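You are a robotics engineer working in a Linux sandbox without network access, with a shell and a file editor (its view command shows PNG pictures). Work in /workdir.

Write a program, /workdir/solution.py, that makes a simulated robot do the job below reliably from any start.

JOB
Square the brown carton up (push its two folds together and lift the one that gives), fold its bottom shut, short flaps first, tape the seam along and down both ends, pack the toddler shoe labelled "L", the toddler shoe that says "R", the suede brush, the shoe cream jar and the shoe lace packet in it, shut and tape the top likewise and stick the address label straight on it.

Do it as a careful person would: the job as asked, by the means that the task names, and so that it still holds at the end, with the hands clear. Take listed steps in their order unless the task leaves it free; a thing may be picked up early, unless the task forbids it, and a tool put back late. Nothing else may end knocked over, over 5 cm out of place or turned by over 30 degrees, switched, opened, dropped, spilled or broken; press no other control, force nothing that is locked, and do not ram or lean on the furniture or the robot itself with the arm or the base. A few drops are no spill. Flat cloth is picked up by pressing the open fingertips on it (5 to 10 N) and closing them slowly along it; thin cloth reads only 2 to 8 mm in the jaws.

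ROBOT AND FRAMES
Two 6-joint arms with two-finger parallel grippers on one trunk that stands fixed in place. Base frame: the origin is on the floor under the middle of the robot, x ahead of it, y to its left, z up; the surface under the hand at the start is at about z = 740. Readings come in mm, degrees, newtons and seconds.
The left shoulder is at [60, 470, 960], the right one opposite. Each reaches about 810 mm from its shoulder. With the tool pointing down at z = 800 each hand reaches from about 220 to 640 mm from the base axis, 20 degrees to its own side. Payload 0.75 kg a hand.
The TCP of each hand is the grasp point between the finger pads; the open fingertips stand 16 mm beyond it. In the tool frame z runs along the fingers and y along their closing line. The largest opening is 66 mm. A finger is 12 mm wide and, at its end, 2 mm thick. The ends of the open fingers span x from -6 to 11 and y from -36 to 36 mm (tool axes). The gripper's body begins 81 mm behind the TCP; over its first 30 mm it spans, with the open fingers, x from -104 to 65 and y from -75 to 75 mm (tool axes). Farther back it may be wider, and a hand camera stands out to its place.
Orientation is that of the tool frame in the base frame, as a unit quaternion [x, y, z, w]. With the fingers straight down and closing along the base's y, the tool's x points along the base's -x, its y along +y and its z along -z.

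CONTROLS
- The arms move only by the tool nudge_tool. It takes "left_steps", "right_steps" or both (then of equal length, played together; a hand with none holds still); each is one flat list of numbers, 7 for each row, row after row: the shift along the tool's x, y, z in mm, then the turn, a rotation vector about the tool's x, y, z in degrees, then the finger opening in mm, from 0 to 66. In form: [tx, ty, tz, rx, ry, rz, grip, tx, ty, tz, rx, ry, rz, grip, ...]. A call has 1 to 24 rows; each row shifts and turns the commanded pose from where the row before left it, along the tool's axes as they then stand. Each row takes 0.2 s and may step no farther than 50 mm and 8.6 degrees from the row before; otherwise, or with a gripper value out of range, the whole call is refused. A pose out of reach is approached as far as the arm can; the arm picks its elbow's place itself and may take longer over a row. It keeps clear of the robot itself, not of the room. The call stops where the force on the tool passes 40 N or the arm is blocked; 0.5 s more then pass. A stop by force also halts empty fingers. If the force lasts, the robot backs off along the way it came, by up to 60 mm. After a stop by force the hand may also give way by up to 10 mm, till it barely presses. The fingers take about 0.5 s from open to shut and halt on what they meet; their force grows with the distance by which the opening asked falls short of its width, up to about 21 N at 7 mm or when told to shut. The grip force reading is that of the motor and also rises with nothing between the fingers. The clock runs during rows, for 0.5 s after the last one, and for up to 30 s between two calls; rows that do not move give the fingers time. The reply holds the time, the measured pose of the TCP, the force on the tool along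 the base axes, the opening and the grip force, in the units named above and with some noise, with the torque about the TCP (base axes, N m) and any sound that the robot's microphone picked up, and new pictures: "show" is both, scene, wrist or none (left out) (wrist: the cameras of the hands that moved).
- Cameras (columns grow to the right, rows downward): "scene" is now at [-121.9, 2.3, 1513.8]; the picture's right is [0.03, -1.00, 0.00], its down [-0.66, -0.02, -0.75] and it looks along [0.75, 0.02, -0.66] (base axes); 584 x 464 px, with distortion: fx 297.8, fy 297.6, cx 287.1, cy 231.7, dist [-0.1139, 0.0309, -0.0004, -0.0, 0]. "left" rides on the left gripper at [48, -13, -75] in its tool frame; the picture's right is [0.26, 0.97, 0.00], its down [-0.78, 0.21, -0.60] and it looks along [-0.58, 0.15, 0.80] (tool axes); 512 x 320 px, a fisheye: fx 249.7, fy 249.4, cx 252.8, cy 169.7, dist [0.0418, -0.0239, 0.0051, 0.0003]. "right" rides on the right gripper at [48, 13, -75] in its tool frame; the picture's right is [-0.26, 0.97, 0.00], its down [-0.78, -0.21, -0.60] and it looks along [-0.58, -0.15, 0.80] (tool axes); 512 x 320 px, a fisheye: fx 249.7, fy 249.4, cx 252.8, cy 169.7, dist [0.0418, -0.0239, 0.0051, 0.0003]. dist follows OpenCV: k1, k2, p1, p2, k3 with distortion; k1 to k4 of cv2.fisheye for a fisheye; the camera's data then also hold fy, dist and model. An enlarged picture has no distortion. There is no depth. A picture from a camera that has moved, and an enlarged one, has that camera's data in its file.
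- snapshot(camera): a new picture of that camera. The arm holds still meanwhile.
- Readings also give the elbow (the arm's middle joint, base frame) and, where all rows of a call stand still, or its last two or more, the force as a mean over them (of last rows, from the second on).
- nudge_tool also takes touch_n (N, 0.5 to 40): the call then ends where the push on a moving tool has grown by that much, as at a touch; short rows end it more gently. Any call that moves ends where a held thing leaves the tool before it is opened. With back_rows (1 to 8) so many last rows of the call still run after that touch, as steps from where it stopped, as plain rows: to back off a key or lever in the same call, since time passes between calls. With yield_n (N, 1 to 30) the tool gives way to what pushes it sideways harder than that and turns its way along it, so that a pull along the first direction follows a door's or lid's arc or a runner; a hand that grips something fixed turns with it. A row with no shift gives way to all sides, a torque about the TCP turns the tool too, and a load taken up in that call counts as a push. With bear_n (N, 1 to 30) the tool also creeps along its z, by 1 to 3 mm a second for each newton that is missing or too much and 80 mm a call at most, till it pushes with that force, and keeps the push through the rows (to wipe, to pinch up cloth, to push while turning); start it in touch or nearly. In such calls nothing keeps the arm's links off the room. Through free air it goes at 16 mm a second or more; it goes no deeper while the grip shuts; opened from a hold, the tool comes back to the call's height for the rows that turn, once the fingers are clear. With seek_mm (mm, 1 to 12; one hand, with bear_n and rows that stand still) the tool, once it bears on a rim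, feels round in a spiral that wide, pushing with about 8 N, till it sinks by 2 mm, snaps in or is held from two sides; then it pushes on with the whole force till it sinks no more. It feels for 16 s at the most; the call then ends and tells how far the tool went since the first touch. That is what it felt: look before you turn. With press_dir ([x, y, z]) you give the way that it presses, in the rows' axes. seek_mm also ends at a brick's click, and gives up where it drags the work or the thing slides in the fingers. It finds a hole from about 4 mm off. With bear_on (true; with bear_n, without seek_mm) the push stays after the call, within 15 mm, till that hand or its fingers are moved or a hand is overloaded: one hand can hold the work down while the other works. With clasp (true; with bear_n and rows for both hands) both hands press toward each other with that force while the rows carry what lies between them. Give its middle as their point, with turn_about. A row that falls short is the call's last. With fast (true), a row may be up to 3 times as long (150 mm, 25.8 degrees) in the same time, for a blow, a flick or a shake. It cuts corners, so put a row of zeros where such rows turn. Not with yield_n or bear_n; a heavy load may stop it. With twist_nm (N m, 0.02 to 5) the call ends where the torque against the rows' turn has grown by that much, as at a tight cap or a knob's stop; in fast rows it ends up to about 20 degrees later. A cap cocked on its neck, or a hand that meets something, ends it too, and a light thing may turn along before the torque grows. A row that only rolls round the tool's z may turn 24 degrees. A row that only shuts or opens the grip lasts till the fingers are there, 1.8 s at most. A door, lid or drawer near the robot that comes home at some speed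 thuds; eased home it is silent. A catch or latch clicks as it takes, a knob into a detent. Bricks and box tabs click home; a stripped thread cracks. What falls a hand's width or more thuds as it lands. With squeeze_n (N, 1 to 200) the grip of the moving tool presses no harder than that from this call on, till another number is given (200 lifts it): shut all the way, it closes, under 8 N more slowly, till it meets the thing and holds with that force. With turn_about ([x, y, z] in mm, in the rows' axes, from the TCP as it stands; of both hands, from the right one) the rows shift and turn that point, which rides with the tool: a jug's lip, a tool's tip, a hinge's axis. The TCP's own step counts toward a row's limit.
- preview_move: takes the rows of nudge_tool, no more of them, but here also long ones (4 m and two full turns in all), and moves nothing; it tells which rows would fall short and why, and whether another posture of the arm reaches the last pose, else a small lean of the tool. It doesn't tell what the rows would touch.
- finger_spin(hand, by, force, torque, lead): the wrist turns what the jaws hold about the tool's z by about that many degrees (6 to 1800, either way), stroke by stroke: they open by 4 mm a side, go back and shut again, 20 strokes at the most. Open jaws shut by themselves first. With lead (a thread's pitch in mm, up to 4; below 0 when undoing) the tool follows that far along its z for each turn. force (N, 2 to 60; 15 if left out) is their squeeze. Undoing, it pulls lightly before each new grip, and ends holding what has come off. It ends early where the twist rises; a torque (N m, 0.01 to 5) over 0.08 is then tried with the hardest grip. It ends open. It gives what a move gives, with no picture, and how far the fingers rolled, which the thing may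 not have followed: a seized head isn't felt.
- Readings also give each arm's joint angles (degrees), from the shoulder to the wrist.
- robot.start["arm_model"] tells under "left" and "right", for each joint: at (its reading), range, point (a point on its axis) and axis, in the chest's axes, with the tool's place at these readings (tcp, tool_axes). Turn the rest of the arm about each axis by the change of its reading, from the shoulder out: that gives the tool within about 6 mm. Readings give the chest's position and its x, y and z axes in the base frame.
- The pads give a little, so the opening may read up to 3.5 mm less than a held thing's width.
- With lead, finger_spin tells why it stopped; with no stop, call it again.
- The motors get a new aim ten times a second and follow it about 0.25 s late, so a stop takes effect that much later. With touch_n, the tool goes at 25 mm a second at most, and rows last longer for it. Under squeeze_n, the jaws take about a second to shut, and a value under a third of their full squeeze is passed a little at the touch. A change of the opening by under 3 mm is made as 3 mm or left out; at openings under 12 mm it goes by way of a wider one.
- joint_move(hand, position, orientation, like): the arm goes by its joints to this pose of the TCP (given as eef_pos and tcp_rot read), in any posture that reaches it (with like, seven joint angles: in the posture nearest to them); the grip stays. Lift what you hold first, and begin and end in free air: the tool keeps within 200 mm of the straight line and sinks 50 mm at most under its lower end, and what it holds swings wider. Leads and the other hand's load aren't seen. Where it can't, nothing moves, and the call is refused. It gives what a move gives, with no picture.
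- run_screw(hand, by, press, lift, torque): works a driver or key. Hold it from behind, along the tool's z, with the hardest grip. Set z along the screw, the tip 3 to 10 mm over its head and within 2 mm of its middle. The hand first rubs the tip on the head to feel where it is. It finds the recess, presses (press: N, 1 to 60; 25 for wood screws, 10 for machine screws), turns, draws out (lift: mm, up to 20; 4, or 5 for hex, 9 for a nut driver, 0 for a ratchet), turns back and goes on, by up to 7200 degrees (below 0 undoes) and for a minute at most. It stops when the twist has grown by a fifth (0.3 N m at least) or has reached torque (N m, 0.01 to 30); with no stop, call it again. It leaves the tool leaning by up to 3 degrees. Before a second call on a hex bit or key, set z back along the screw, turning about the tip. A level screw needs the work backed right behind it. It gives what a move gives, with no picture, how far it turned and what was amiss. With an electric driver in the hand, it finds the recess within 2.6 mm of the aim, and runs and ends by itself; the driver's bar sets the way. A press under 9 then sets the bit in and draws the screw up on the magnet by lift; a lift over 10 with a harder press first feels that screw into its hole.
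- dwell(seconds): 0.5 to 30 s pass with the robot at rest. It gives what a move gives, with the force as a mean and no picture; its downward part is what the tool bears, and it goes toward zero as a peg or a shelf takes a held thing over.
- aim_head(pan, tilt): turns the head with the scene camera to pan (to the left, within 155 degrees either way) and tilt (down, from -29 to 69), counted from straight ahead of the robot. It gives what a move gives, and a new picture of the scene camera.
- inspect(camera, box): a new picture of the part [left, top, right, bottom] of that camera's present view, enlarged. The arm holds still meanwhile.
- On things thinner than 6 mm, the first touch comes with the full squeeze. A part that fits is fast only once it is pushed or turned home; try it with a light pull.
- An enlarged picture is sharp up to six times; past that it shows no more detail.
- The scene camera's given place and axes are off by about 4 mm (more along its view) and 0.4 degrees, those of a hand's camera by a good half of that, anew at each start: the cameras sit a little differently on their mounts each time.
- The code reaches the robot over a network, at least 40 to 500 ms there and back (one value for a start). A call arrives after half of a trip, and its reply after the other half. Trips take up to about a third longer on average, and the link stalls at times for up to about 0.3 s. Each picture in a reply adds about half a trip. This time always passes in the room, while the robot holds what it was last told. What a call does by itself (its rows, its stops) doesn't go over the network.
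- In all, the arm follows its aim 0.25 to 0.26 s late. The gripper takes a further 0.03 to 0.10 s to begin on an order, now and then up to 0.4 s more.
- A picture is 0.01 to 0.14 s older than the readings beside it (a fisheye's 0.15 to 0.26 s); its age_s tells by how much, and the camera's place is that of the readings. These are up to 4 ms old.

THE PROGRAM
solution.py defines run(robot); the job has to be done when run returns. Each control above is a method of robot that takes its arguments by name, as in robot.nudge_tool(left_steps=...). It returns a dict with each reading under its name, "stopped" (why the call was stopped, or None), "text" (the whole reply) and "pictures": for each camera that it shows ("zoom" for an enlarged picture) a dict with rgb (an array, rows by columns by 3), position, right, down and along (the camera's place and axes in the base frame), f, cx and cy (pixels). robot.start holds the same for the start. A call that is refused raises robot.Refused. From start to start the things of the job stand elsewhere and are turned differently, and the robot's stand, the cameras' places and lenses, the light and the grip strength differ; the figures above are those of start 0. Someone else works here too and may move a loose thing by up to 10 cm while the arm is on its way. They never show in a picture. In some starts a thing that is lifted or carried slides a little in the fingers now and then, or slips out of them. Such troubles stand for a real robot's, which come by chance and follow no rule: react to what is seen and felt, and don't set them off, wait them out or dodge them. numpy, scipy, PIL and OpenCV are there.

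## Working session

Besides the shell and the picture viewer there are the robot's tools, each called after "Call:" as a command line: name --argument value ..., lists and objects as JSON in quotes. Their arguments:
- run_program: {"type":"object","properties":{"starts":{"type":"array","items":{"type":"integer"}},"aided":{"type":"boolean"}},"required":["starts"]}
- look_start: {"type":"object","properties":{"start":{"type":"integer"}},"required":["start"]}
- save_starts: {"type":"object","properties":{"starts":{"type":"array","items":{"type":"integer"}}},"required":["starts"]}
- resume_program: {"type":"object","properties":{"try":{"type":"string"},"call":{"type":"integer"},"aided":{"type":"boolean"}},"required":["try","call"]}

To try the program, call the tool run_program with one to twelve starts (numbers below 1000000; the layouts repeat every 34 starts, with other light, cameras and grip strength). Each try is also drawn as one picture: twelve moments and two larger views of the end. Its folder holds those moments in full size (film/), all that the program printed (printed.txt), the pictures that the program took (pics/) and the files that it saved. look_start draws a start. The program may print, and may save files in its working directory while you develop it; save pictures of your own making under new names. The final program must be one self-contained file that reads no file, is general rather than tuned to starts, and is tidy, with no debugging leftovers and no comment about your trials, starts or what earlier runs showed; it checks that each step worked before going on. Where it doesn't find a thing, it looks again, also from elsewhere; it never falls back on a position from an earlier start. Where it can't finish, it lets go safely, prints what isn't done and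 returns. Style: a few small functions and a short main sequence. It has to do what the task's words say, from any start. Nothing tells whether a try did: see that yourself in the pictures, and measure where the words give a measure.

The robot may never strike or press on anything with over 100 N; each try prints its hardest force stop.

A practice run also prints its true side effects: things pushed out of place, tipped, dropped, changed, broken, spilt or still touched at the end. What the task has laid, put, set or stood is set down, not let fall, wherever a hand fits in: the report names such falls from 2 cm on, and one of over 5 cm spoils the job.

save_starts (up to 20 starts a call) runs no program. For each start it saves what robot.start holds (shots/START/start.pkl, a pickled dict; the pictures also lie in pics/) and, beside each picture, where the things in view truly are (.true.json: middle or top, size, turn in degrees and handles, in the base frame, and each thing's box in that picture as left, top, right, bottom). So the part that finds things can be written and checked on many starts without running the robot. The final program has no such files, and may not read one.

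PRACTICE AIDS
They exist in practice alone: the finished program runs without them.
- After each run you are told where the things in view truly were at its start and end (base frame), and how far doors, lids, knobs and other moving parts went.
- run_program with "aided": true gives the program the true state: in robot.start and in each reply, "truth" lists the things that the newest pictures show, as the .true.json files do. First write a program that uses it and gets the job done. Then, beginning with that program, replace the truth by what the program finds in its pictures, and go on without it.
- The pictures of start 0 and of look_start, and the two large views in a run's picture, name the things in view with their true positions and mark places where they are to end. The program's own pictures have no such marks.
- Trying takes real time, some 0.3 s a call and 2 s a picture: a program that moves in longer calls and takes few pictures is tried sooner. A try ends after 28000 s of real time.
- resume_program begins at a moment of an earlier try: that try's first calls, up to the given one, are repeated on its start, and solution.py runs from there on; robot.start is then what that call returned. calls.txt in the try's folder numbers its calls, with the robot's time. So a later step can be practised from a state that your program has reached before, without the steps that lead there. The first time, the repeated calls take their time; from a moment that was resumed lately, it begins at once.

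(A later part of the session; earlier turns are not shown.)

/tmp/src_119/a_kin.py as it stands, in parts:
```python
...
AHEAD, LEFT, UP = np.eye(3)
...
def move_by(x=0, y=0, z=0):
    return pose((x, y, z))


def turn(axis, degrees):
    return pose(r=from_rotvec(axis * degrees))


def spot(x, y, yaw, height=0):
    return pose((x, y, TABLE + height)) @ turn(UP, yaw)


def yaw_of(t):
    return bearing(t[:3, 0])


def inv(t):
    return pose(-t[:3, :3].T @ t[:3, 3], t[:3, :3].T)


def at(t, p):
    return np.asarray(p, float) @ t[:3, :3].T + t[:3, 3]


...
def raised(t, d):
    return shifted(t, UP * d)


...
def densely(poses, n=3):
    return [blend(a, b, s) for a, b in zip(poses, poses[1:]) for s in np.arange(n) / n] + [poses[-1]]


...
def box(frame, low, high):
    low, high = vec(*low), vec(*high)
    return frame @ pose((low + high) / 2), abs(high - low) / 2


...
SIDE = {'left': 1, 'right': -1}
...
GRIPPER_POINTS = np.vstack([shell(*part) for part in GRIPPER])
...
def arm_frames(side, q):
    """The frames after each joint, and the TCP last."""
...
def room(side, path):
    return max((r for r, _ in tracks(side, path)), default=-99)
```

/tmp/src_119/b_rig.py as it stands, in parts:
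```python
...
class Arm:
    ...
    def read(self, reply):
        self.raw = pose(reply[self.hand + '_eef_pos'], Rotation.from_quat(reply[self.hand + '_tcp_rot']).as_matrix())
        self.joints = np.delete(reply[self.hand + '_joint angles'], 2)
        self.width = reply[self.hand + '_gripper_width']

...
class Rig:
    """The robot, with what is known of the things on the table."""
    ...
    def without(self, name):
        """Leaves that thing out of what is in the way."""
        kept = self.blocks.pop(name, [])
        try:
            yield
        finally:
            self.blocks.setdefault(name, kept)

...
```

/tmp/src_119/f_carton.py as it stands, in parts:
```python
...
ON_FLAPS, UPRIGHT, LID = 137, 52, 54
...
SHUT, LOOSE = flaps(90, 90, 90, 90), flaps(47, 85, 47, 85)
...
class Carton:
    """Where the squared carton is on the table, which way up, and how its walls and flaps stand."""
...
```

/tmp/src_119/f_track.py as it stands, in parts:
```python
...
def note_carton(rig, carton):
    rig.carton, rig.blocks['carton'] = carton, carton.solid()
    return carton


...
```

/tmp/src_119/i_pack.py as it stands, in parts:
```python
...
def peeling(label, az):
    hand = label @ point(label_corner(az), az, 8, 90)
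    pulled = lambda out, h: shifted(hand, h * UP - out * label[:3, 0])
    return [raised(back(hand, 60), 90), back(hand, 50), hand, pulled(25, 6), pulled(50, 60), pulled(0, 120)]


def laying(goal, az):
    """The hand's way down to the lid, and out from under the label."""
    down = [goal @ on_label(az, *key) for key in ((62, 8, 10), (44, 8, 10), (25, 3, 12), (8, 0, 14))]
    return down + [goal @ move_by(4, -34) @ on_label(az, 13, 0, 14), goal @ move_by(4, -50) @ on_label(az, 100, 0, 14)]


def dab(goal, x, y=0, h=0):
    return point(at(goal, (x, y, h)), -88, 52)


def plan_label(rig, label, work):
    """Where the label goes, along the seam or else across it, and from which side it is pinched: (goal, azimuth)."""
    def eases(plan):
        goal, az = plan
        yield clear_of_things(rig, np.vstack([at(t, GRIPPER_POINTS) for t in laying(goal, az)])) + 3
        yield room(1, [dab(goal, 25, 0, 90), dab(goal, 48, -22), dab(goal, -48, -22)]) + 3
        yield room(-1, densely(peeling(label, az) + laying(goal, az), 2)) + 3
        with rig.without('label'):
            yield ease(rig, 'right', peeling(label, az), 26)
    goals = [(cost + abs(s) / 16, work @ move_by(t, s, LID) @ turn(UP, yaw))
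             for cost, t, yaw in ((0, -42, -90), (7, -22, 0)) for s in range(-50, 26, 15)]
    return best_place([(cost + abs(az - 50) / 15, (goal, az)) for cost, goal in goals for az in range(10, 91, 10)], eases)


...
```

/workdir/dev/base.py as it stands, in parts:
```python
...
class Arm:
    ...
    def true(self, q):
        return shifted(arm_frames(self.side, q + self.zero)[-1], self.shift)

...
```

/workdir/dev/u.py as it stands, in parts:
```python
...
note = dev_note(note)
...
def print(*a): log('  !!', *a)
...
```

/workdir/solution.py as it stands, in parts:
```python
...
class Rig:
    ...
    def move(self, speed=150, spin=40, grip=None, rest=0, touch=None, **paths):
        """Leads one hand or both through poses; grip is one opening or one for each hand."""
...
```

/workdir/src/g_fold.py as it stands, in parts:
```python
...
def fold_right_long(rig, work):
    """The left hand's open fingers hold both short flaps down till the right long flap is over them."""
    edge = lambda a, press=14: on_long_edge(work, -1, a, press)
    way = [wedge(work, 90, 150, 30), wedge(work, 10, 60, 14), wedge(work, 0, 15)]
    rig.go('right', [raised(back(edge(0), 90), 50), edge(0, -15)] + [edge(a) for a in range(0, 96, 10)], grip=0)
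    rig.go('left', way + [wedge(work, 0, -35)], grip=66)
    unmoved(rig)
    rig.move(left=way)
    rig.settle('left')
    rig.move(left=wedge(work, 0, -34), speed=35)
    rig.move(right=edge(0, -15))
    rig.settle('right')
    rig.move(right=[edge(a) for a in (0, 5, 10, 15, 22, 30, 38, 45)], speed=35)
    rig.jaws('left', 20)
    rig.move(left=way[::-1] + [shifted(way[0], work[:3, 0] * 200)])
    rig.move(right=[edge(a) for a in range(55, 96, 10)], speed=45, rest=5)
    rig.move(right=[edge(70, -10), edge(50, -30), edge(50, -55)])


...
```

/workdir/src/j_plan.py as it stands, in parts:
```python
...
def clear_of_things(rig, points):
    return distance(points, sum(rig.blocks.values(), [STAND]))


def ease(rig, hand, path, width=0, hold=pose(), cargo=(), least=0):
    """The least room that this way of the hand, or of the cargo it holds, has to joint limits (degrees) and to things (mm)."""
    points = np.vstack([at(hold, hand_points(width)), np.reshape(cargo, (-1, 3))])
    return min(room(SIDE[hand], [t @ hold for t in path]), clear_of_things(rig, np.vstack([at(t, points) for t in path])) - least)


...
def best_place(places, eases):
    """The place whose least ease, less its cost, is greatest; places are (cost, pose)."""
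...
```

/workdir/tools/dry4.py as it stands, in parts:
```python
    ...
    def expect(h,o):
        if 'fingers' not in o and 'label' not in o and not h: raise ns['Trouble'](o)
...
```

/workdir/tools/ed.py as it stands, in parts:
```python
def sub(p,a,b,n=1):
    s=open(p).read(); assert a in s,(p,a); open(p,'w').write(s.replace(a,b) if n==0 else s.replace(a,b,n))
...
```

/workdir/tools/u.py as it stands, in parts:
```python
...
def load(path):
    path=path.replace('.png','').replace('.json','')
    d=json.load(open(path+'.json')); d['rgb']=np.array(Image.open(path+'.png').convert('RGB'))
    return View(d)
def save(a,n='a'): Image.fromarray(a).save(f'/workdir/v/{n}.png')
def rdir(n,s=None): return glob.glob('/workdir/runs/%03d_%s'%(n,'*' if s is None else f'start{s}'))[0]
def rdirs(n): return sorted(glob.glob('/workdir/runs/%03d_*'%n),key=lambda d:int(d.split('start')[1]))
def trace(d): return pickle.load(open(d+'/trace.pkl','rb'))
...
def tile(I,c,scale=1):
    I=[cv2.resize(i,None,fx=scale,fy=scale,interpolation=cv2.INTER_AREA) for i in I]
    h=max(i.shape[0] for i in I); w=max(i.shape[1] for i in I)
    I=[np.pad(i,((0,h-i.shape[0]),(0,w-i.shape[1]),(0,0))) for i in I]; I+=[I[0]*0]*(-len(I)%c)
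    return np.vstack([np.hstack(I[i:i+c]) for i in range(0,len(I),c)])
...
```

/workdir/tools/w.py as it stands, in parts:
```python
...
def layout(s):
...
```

View /workdir/v/a.png

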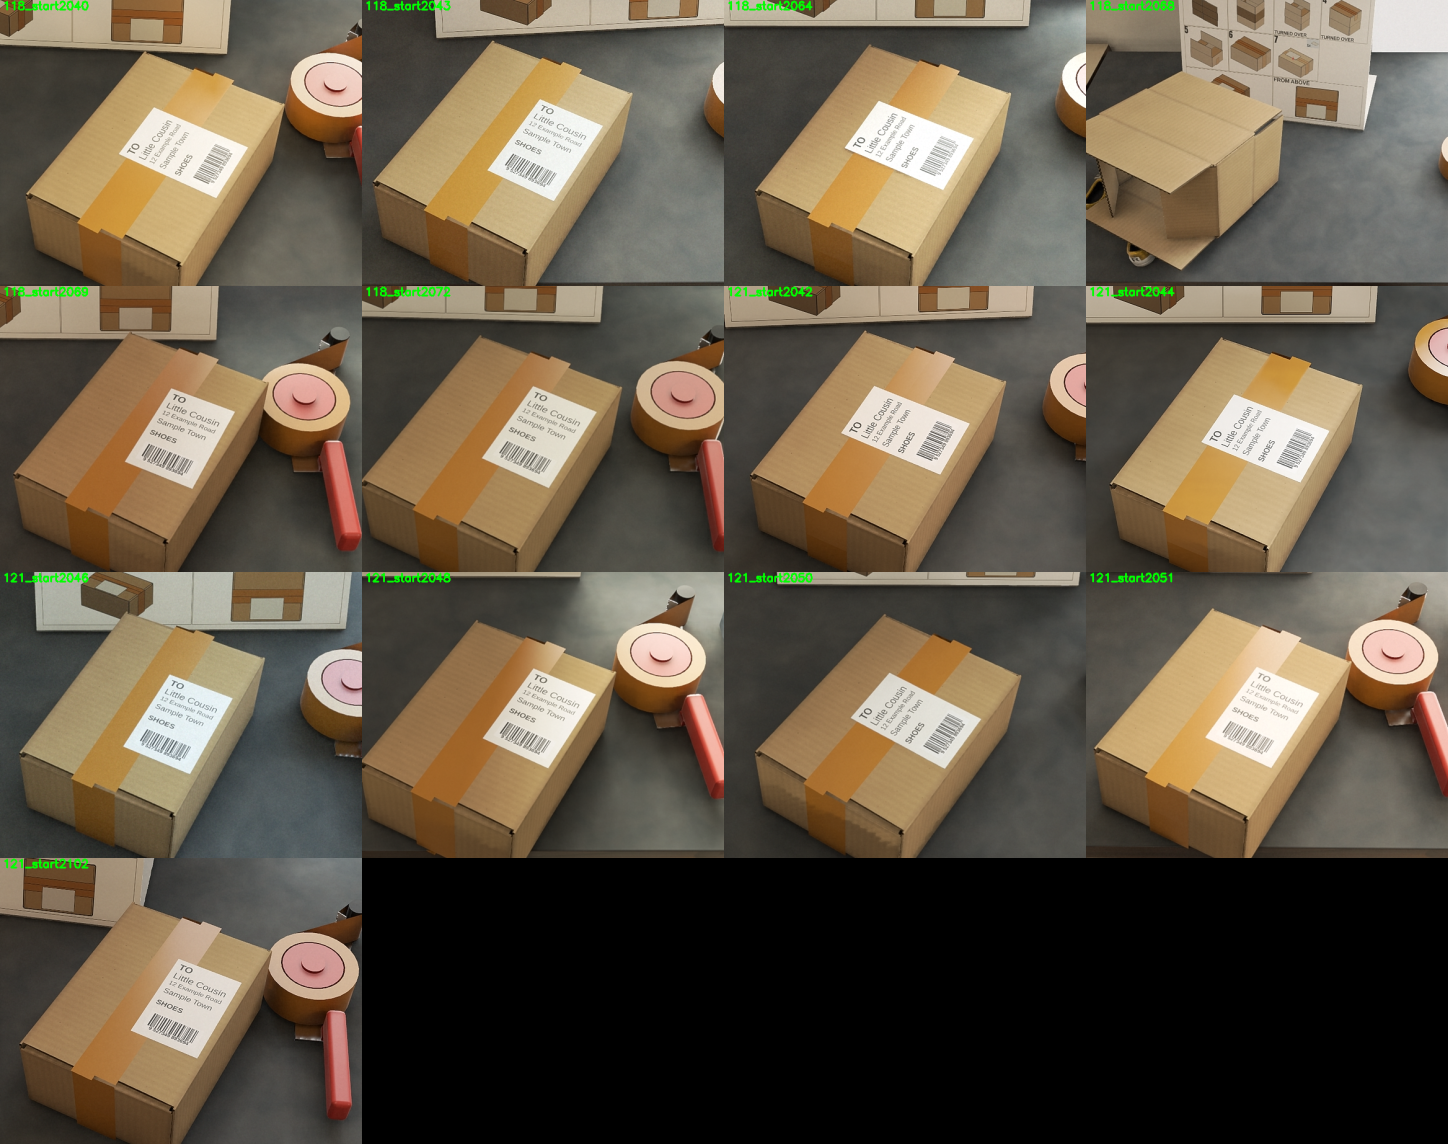

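```bash
cd /workdir; cat > /tmp/lf.py <<'E'
exec(open('/workdir/tools/u.py').read())
for run in (113,114,117,121):
  for d in rdirs(run):
    if not os.path.exists(d+'/trace.pkl'): continue
    T=trace(d); o=[]
    def off(e,h):
        q=np.delete(e['r'][h+'_joint angles'],2); return (arm_frames(SIDE[h],q)[-1]-arm_frames(SIDE[h],e['q'][h])[-1])[2,3]
    for i,e in enumerate(T):
        if e['at'][-3:]==['fold_right_long','jaws','move'] : o.append('R %.0f %.0f'%(off(T[i-1],'right'),off(T[i+2],'right')))
        if 'fold_left_long' in e['at'] and 'fold_left_long' not in T[i+1]['at']: o.append('L %.0f'%off(T[i-1],'left'))
    print(os.path.basename(d)[9:],*o,end=' | ')
E
python3 /tmp/lf.py
```

```text
1003 | 1021 R 16 20 L -1 L 14 R 16 19 L -1 L 16 | 1025 R 16 22 L -1 L 14 R 16 20 L -1 L 14 | 1027 R 18 22 L -0 L 13 R 16 21 L -1 L 14 | 1029 R 17 23 L -1 L 14 R 15 21 L 0 L 14 | 1032 R 17 23 L -1 L 14 R 15 20 L -1 L 14 | 1003 R 18 20 L -2 L 13 L -1 L 13 L -2 L 13 R 21 20 L -1 L 14 | 1034 R 17 21 L -0 L 13 R 16 21 L 1 L 13 | 1036 R 17 23 L -1 L 15 | 1038 R 17 23 L -1 L 15 R 17 22 L -1 L 16 | 1039 R 16 21 L 1 L 14 | 1040 R 17 21 L -0 L 16 R 18 20 L -0 L 17 | 1041 R 16 22 L -1 L 15 L -1 L 16 R 15 22 L -1 L 16 | 1042 R 16 23 L -0 L 14 R 15 21 L -1 L 16 | 1036 R 18 21 L -1 L 15 R 16 22 L -1 L 15 | 1039 R 16 19 L -0 L 15 R 14 20 L -1 L 16 | 1043 R 16 22 L -1 L 14 R 15 19 L -1 L 15 | 1045 R 18 22 L -1 L 16 R 16 21 L -0 L 17 | 1046 R 17 23 L -2 L 15 R 18 22 L -1 L 16 | 1047 R 18 24 L 0 L 15 R 16 23 L 0 L 15 | 1048 R 16 20 L -1 L 15 L -2 L 16 L -1 L 16 L -2 L 15 R 16 21 L 0 L 15 L -1 L 16 | 2042 R 17 24 L 1 L 13 R 15 22 L -0 L 14 | 2044 R 17 23 L -0 L 15 R 39 105 R 15 22 L -1 L 15 | 2046 R 16 12 L -0 L 15 R 16 20 L -1 L 17 | 2048 R 17 22 L -1 L 15 R 16 20 L -0 L 16 | 2050 R 15 25 L 0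 L 15 R 16 23 L -0 L 16 | 2051 R 16 22 L -1 L 13 R 15 21 L -1 L 14 | 2102 R 17 21 L -0 L 16 R 14 21 L -1 L 17 | 
```

```bash
cd /workdir && python3 - <<'E'
exec(open('/workdir/tools/u.py').read())
T=trace(rdir(121,2044)); seen={}
for e in T:
    for t in e['r'].get('truth',[]) or []:
        if 'label' in t['name'] or 'goal' in t['name'] or 'goal' in str(t): seen[t['name']]=t
for k,t in seen.items(): print(t)
J=json.load(open('/workdir/shots/0/pics/000_scene.true.json')); print({k:v for k,v in J.items() if k!='things'})
im=np.array(Image.open('/workdir/runs/118_start2068/pics/157_zoom.png').convert('RGB'))
im2=np.array(Image.open('/workdir/runs/118_start2068/pics/068_zoom.png').convert('RGB'))
f=np.array(Image.open('/workdir/runs/121_start2044/film.png').convert('RGB'))
save(tile([cv2.resize(im2[:150,130:460],None,fx=2,fy=2,interpolation=cv2.INTER_CUBIC),f[600:,:640]],2))
E
```

```text
{'name': 'address label', 'centre': [396.0, -50.0, 845.0], 'size': [76.0, 114.0, 0.0], 'yaw': -28.0, 'tilt': 0, 'foot_top_z': [844.0, 845.0]}
{'name': 'label feeder', 'centre': [463.0, -498.0, 777.0], 'size': [120.0, 118.0, 75.0], 'yaw': -75.0, 'tilt': 0, 'foot_top_z': [740.0, 815.0]}
{'time_s': 0.0}
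```

View /workdir/v/a.png

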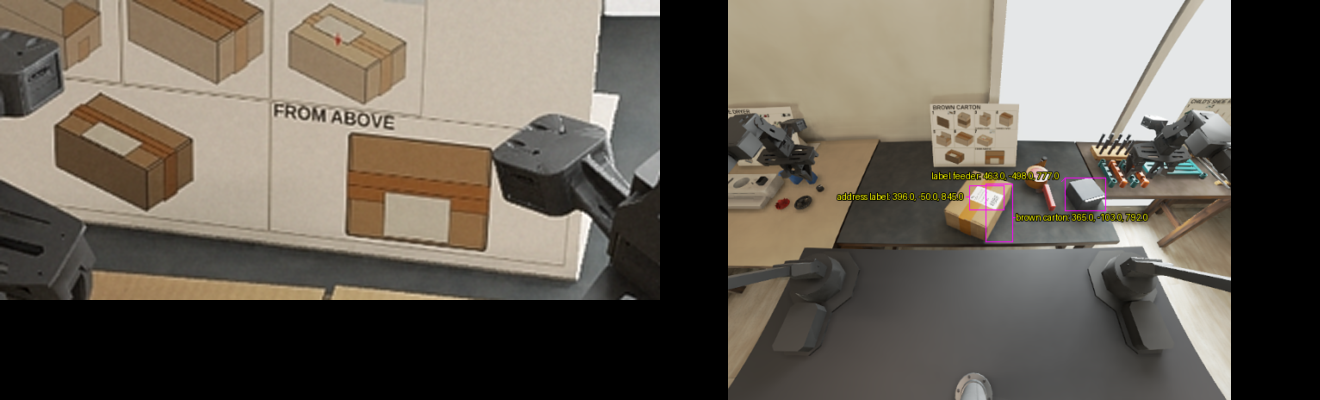

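```bash
cd /workdir && cat > /tmp/lb.py <<'E'
exec(open('/workdir/tools/u.py').read())
exec(open('/workdir/tools/w.py').read().split("def fake_rig")[0].split('\n',1)[1])
LEAF=pickle.load(open("/workdir/v/leaflets.pkl","rb"))
class R: start=pickle.load(open('/workdir/shots/0/start.pkl','rb'))
for st in map(int,sys.argv[1:]):
    F,Gn,A,I=layout(st); rig=Rig(R); note(rig,'gun',Gn); note(rig,'label',A)
    rig.blocks['leaflet'] = [box(LEAF[st] @ turn(LEFT, 26), (0, -225, -60), (150, 225, 320))]
    work=spot(405,-30,61,UPRIGHT); work=spot(float(os.environ.get('X',400)),-30,61,UPRIGHT) if 'X' in os.environ else spot(378,-12,62,UPRIGHT)
    note_carton(rig,Carton(raised(work,-UPRIGHT),move_by(z=UPRIGHT),SHUT,SHUT)); label=raised(A,75)
    def eases(plan):
        goal, az = plan
        yield clear_of_things(rig, np.vstack([at(t, GRIPPER_POINTS) for t in laying(goal, az)])) + 3
        yield room(1, [dab(goal, 25, 0, 90), dab(goal, 48, -22), dab(goal, -48, -22)]) + 3
        yield room(-1, densely(peeling(label, az) + laying(goal, az), 2)) + 3
        with rig.without('label'):
            yield ease(rig, 'right', peeling(label, az), 26)
    o=[]
    for t,yaw in ((-42,-90),(-22,0)):
        goals=[(abs(s)/16,work@move_by(t,s,LID)@turn(UP,yaw)) for s in range(-50,26,15)]
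        b=best_place([(c+abs(az-50)/15,(g,az)) for c,g in goals for az in range(10,91,10)],eases)
        o.append('s%3d az%d %s'%(at(inv(work),b[0][:3,3])[1],b[1],[int(e) for e in eases(b)]))
    print(st,A[:2,3].astype(int),int(yaw_of(A)),*o,sep='  ',flush=True)
E
(python3 /tmp/lb.py $(seq 0 16) > /tmp/lb1.txt & python3 /tmp/lb.py $(seq 17 33) > /tmp/lb2.txt; wait); cat /tmp/lb1.txt /tmp/lb2.txt
```

```text
0  [ 534 -456]  0  s-35 az60 [9, 17, 16, 23]  s -5 az50 [15, 30, 25, 25]
1  [ 561 -500]  0  s-35 az60 [9, 17, 9, 19]  s -5 az50 [15, 30, 25, 22]
2  [ 431 -477]  13  s-50 az50 [8, 8, 7, 26]  s -5 az50 [15, 30, 25, 26]
3  [ 584 -511]  -36  s-35 az60 [9, 17, 30, 27]  s -5 az50 [15, 30, 25, 24]
4  [ 438 -505]  16  s-50 az40 [8, 8, 5, 26]  s -5 az50 [15, 30, 25, 23]
5  [ 511 -350]  0  s-35 az60 [9, 17, 26, 26]  s 10 az40 [18, 32, 30, 27]
6  [ 557 -560]  -14  s-35 az60 [9, 17, 16, 21]  s -5 az50 [15, 30, 25, 24]
7  [ 511 -350]  0  s-35 az60 [9, 17, 26, 26]  s 10 az40 [18, 32, 30, 27]
8  [ 561 -400]  0  s-35 az60 [9, 17, 21, 23]  s -5 az50 [15, 30, 25, 25]
9  [ 561 -400]  0  s-35 az60 [9, 17, 21, 23]  s -5 az50 [15, 30, 25, 25]
10  [ 511 -550]  0  s-50 az50 [8, 8, 8, 23]  s -5 az50 [15, 30, 25, 23]
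11  [ 561 -400]  0  s-35 az60 [9, 17, 21, 23]  s -5 az50 [15, 30, 25, 25]
12  [ 511 -450]  0  s-35 az60 [9, 17, 18, 24]  s -5 az50 [15, 30, 25, 26]
13  [ 511 -400]  0  s-35 az60 [9, 17, 23, 26]  s 10 az40 [18, 32, 31, 28]
14  [ 511 -450]  0  s-35 az60 [9, 17, 18, 24]  s -5 az50 [15, 30, 25, 26]
15  [ 551 -480]  2  s-35 az60 [9, 17, 10, 20]  s -5 az50 [15, 30, 25, 23]
16  [ 558 -518]  -29  s-35 az60 [9, 17, 28, 27]  s -5 az50 [15, 30, 25, 28]
17  [ 565 -377]  8  s-35 az60 [9, 17, 16, 20]  s -5 az50 [15, 30, 25, 23]
18  [ 444 -560]  -8  s-35 az60 [9, 17, 12, 25]  s -5 az50 [15, 30, 25, 27]
19  [ 414 -578]  -9  s-35 az60 [9, 17, 10, 25]  s -5 az50 [15, 30, 25, 21]
20  [ 386 -451]  8  s-35 az60 [9, 17, 11, 23]  s -5 az50 [15, 30, 25, 7]
21  [ 435 -533]  -21  s-35 az60 [9, 17, 17, 5]  s-35 az70 [17, 24, 8, 27]
22  [ 602 -538]  29  s-20 az20 [-9, 22, -2, 14]  s -5 az20 [52, 30, 17, 14]
23  [ 511 -450]  0  s-35 az60 [9, 17, 18, 24]  s -5 az50 [15, 30, 25, 26]
24  [ 567 -492]  24  s-35 az30 [-2, 17, 0, 19]  s -5 az40 [25, 30, 18, 15]
25  [ 427 -526]  -6  s-35 az60 [9, 17, 13, 26]  s -5 az50 [15, 30, 25, 25]
26  [ 547 -385]  13  s-35 az60 [9, 17, 11, 20]  s -5 az10 [16, 30, 26, 23]
27  [ 556 -433]  9  s-35 az60 [9, 17, 9, 19]  s 10 az20 [19, 32, 30, 27]
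28  [ 524 -363]  -32  s-35 az60 [9, 17, 17, 12]  s -5 az10 [20, 30, 28, 5]
29  [ 394 -378]  -25  s -5 az90 [-4, 25, 20, -6]  s -5 az70 [-5, 30, 10, -16]
30  [ 511 -450]  0  s-35 az60 [9, 17, 18, 24]  s -5 az50 [15, 30, 25, 26]
31  [ 613 -485]  33  s-20 az20 [-9, 22, 0, 15]  s -5 az20 [31, 30, 18, 15]
32  [ 496 -479]  4  s-35 az60 [9, 17, 10, 23]  s -5 az50 [15, 30, 25, 25]
33  [ 511 -450]  0  s-35 az60 [9, 17, 18, 24]  s -5 az50 [15, 30, 25, 26]
```

```bash
cd /workdir/src && python3 - <<'E'
exec(open('/workdir/tools/ed.py').read())
sub('i_pack.py',"((0, -42, -90), (7, -22, 0))","((0, -42, -90), (13, -22, 0))")
sub('i_pack.py','"""Where the label goes, along the seam or else across it, and from which side it is pinched: (goal, azimuth)."""','"""Where the label goes, along the seam or at need across it, and from which side it is pinched: (goal, azimuth)."""')
sub('g_fold.py',"""    rig.move(right=[edge(a) for a in (0, 5, 10, 15, 22, 30, 38, 45)], speed=35)
""","""    rig.move(right=[edge(a) for a in (0, 5, 10, 15, 22, 30, 38, 45)], speed=35)
    expect((rig.right.tcp - rig.right.aim)[2, 3] < 30, 'the long flap does not give')
""")
E
cd .. && python3 tools/unused.py; awk 'length>130' src/*.py | wc -l; timeout 200 python3 tools/dry4.py 2 & cd /workdir && timeout 200 python3 tools/dry4.py 10; wait; python3 tools/mk.py final && md5sum solution.py && cp solution.py /tmp/final_122.py && cp -r src /tmp/src_122
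```

```text
0
2 fold_lying/l/stand:-8 t791 cpu11 slide shift label [-42. -50.] az50 [8, 10, 7, 26]
10 t822 cpu19 shift jar(675 202) pinch:10 brush(623 100) rake:6 brush(559 141) rake:16 label [-42. -35.] az50 [8, 18, 9, 23]
379330dbdf051eea02cf27ea1220b806  solution.py
```

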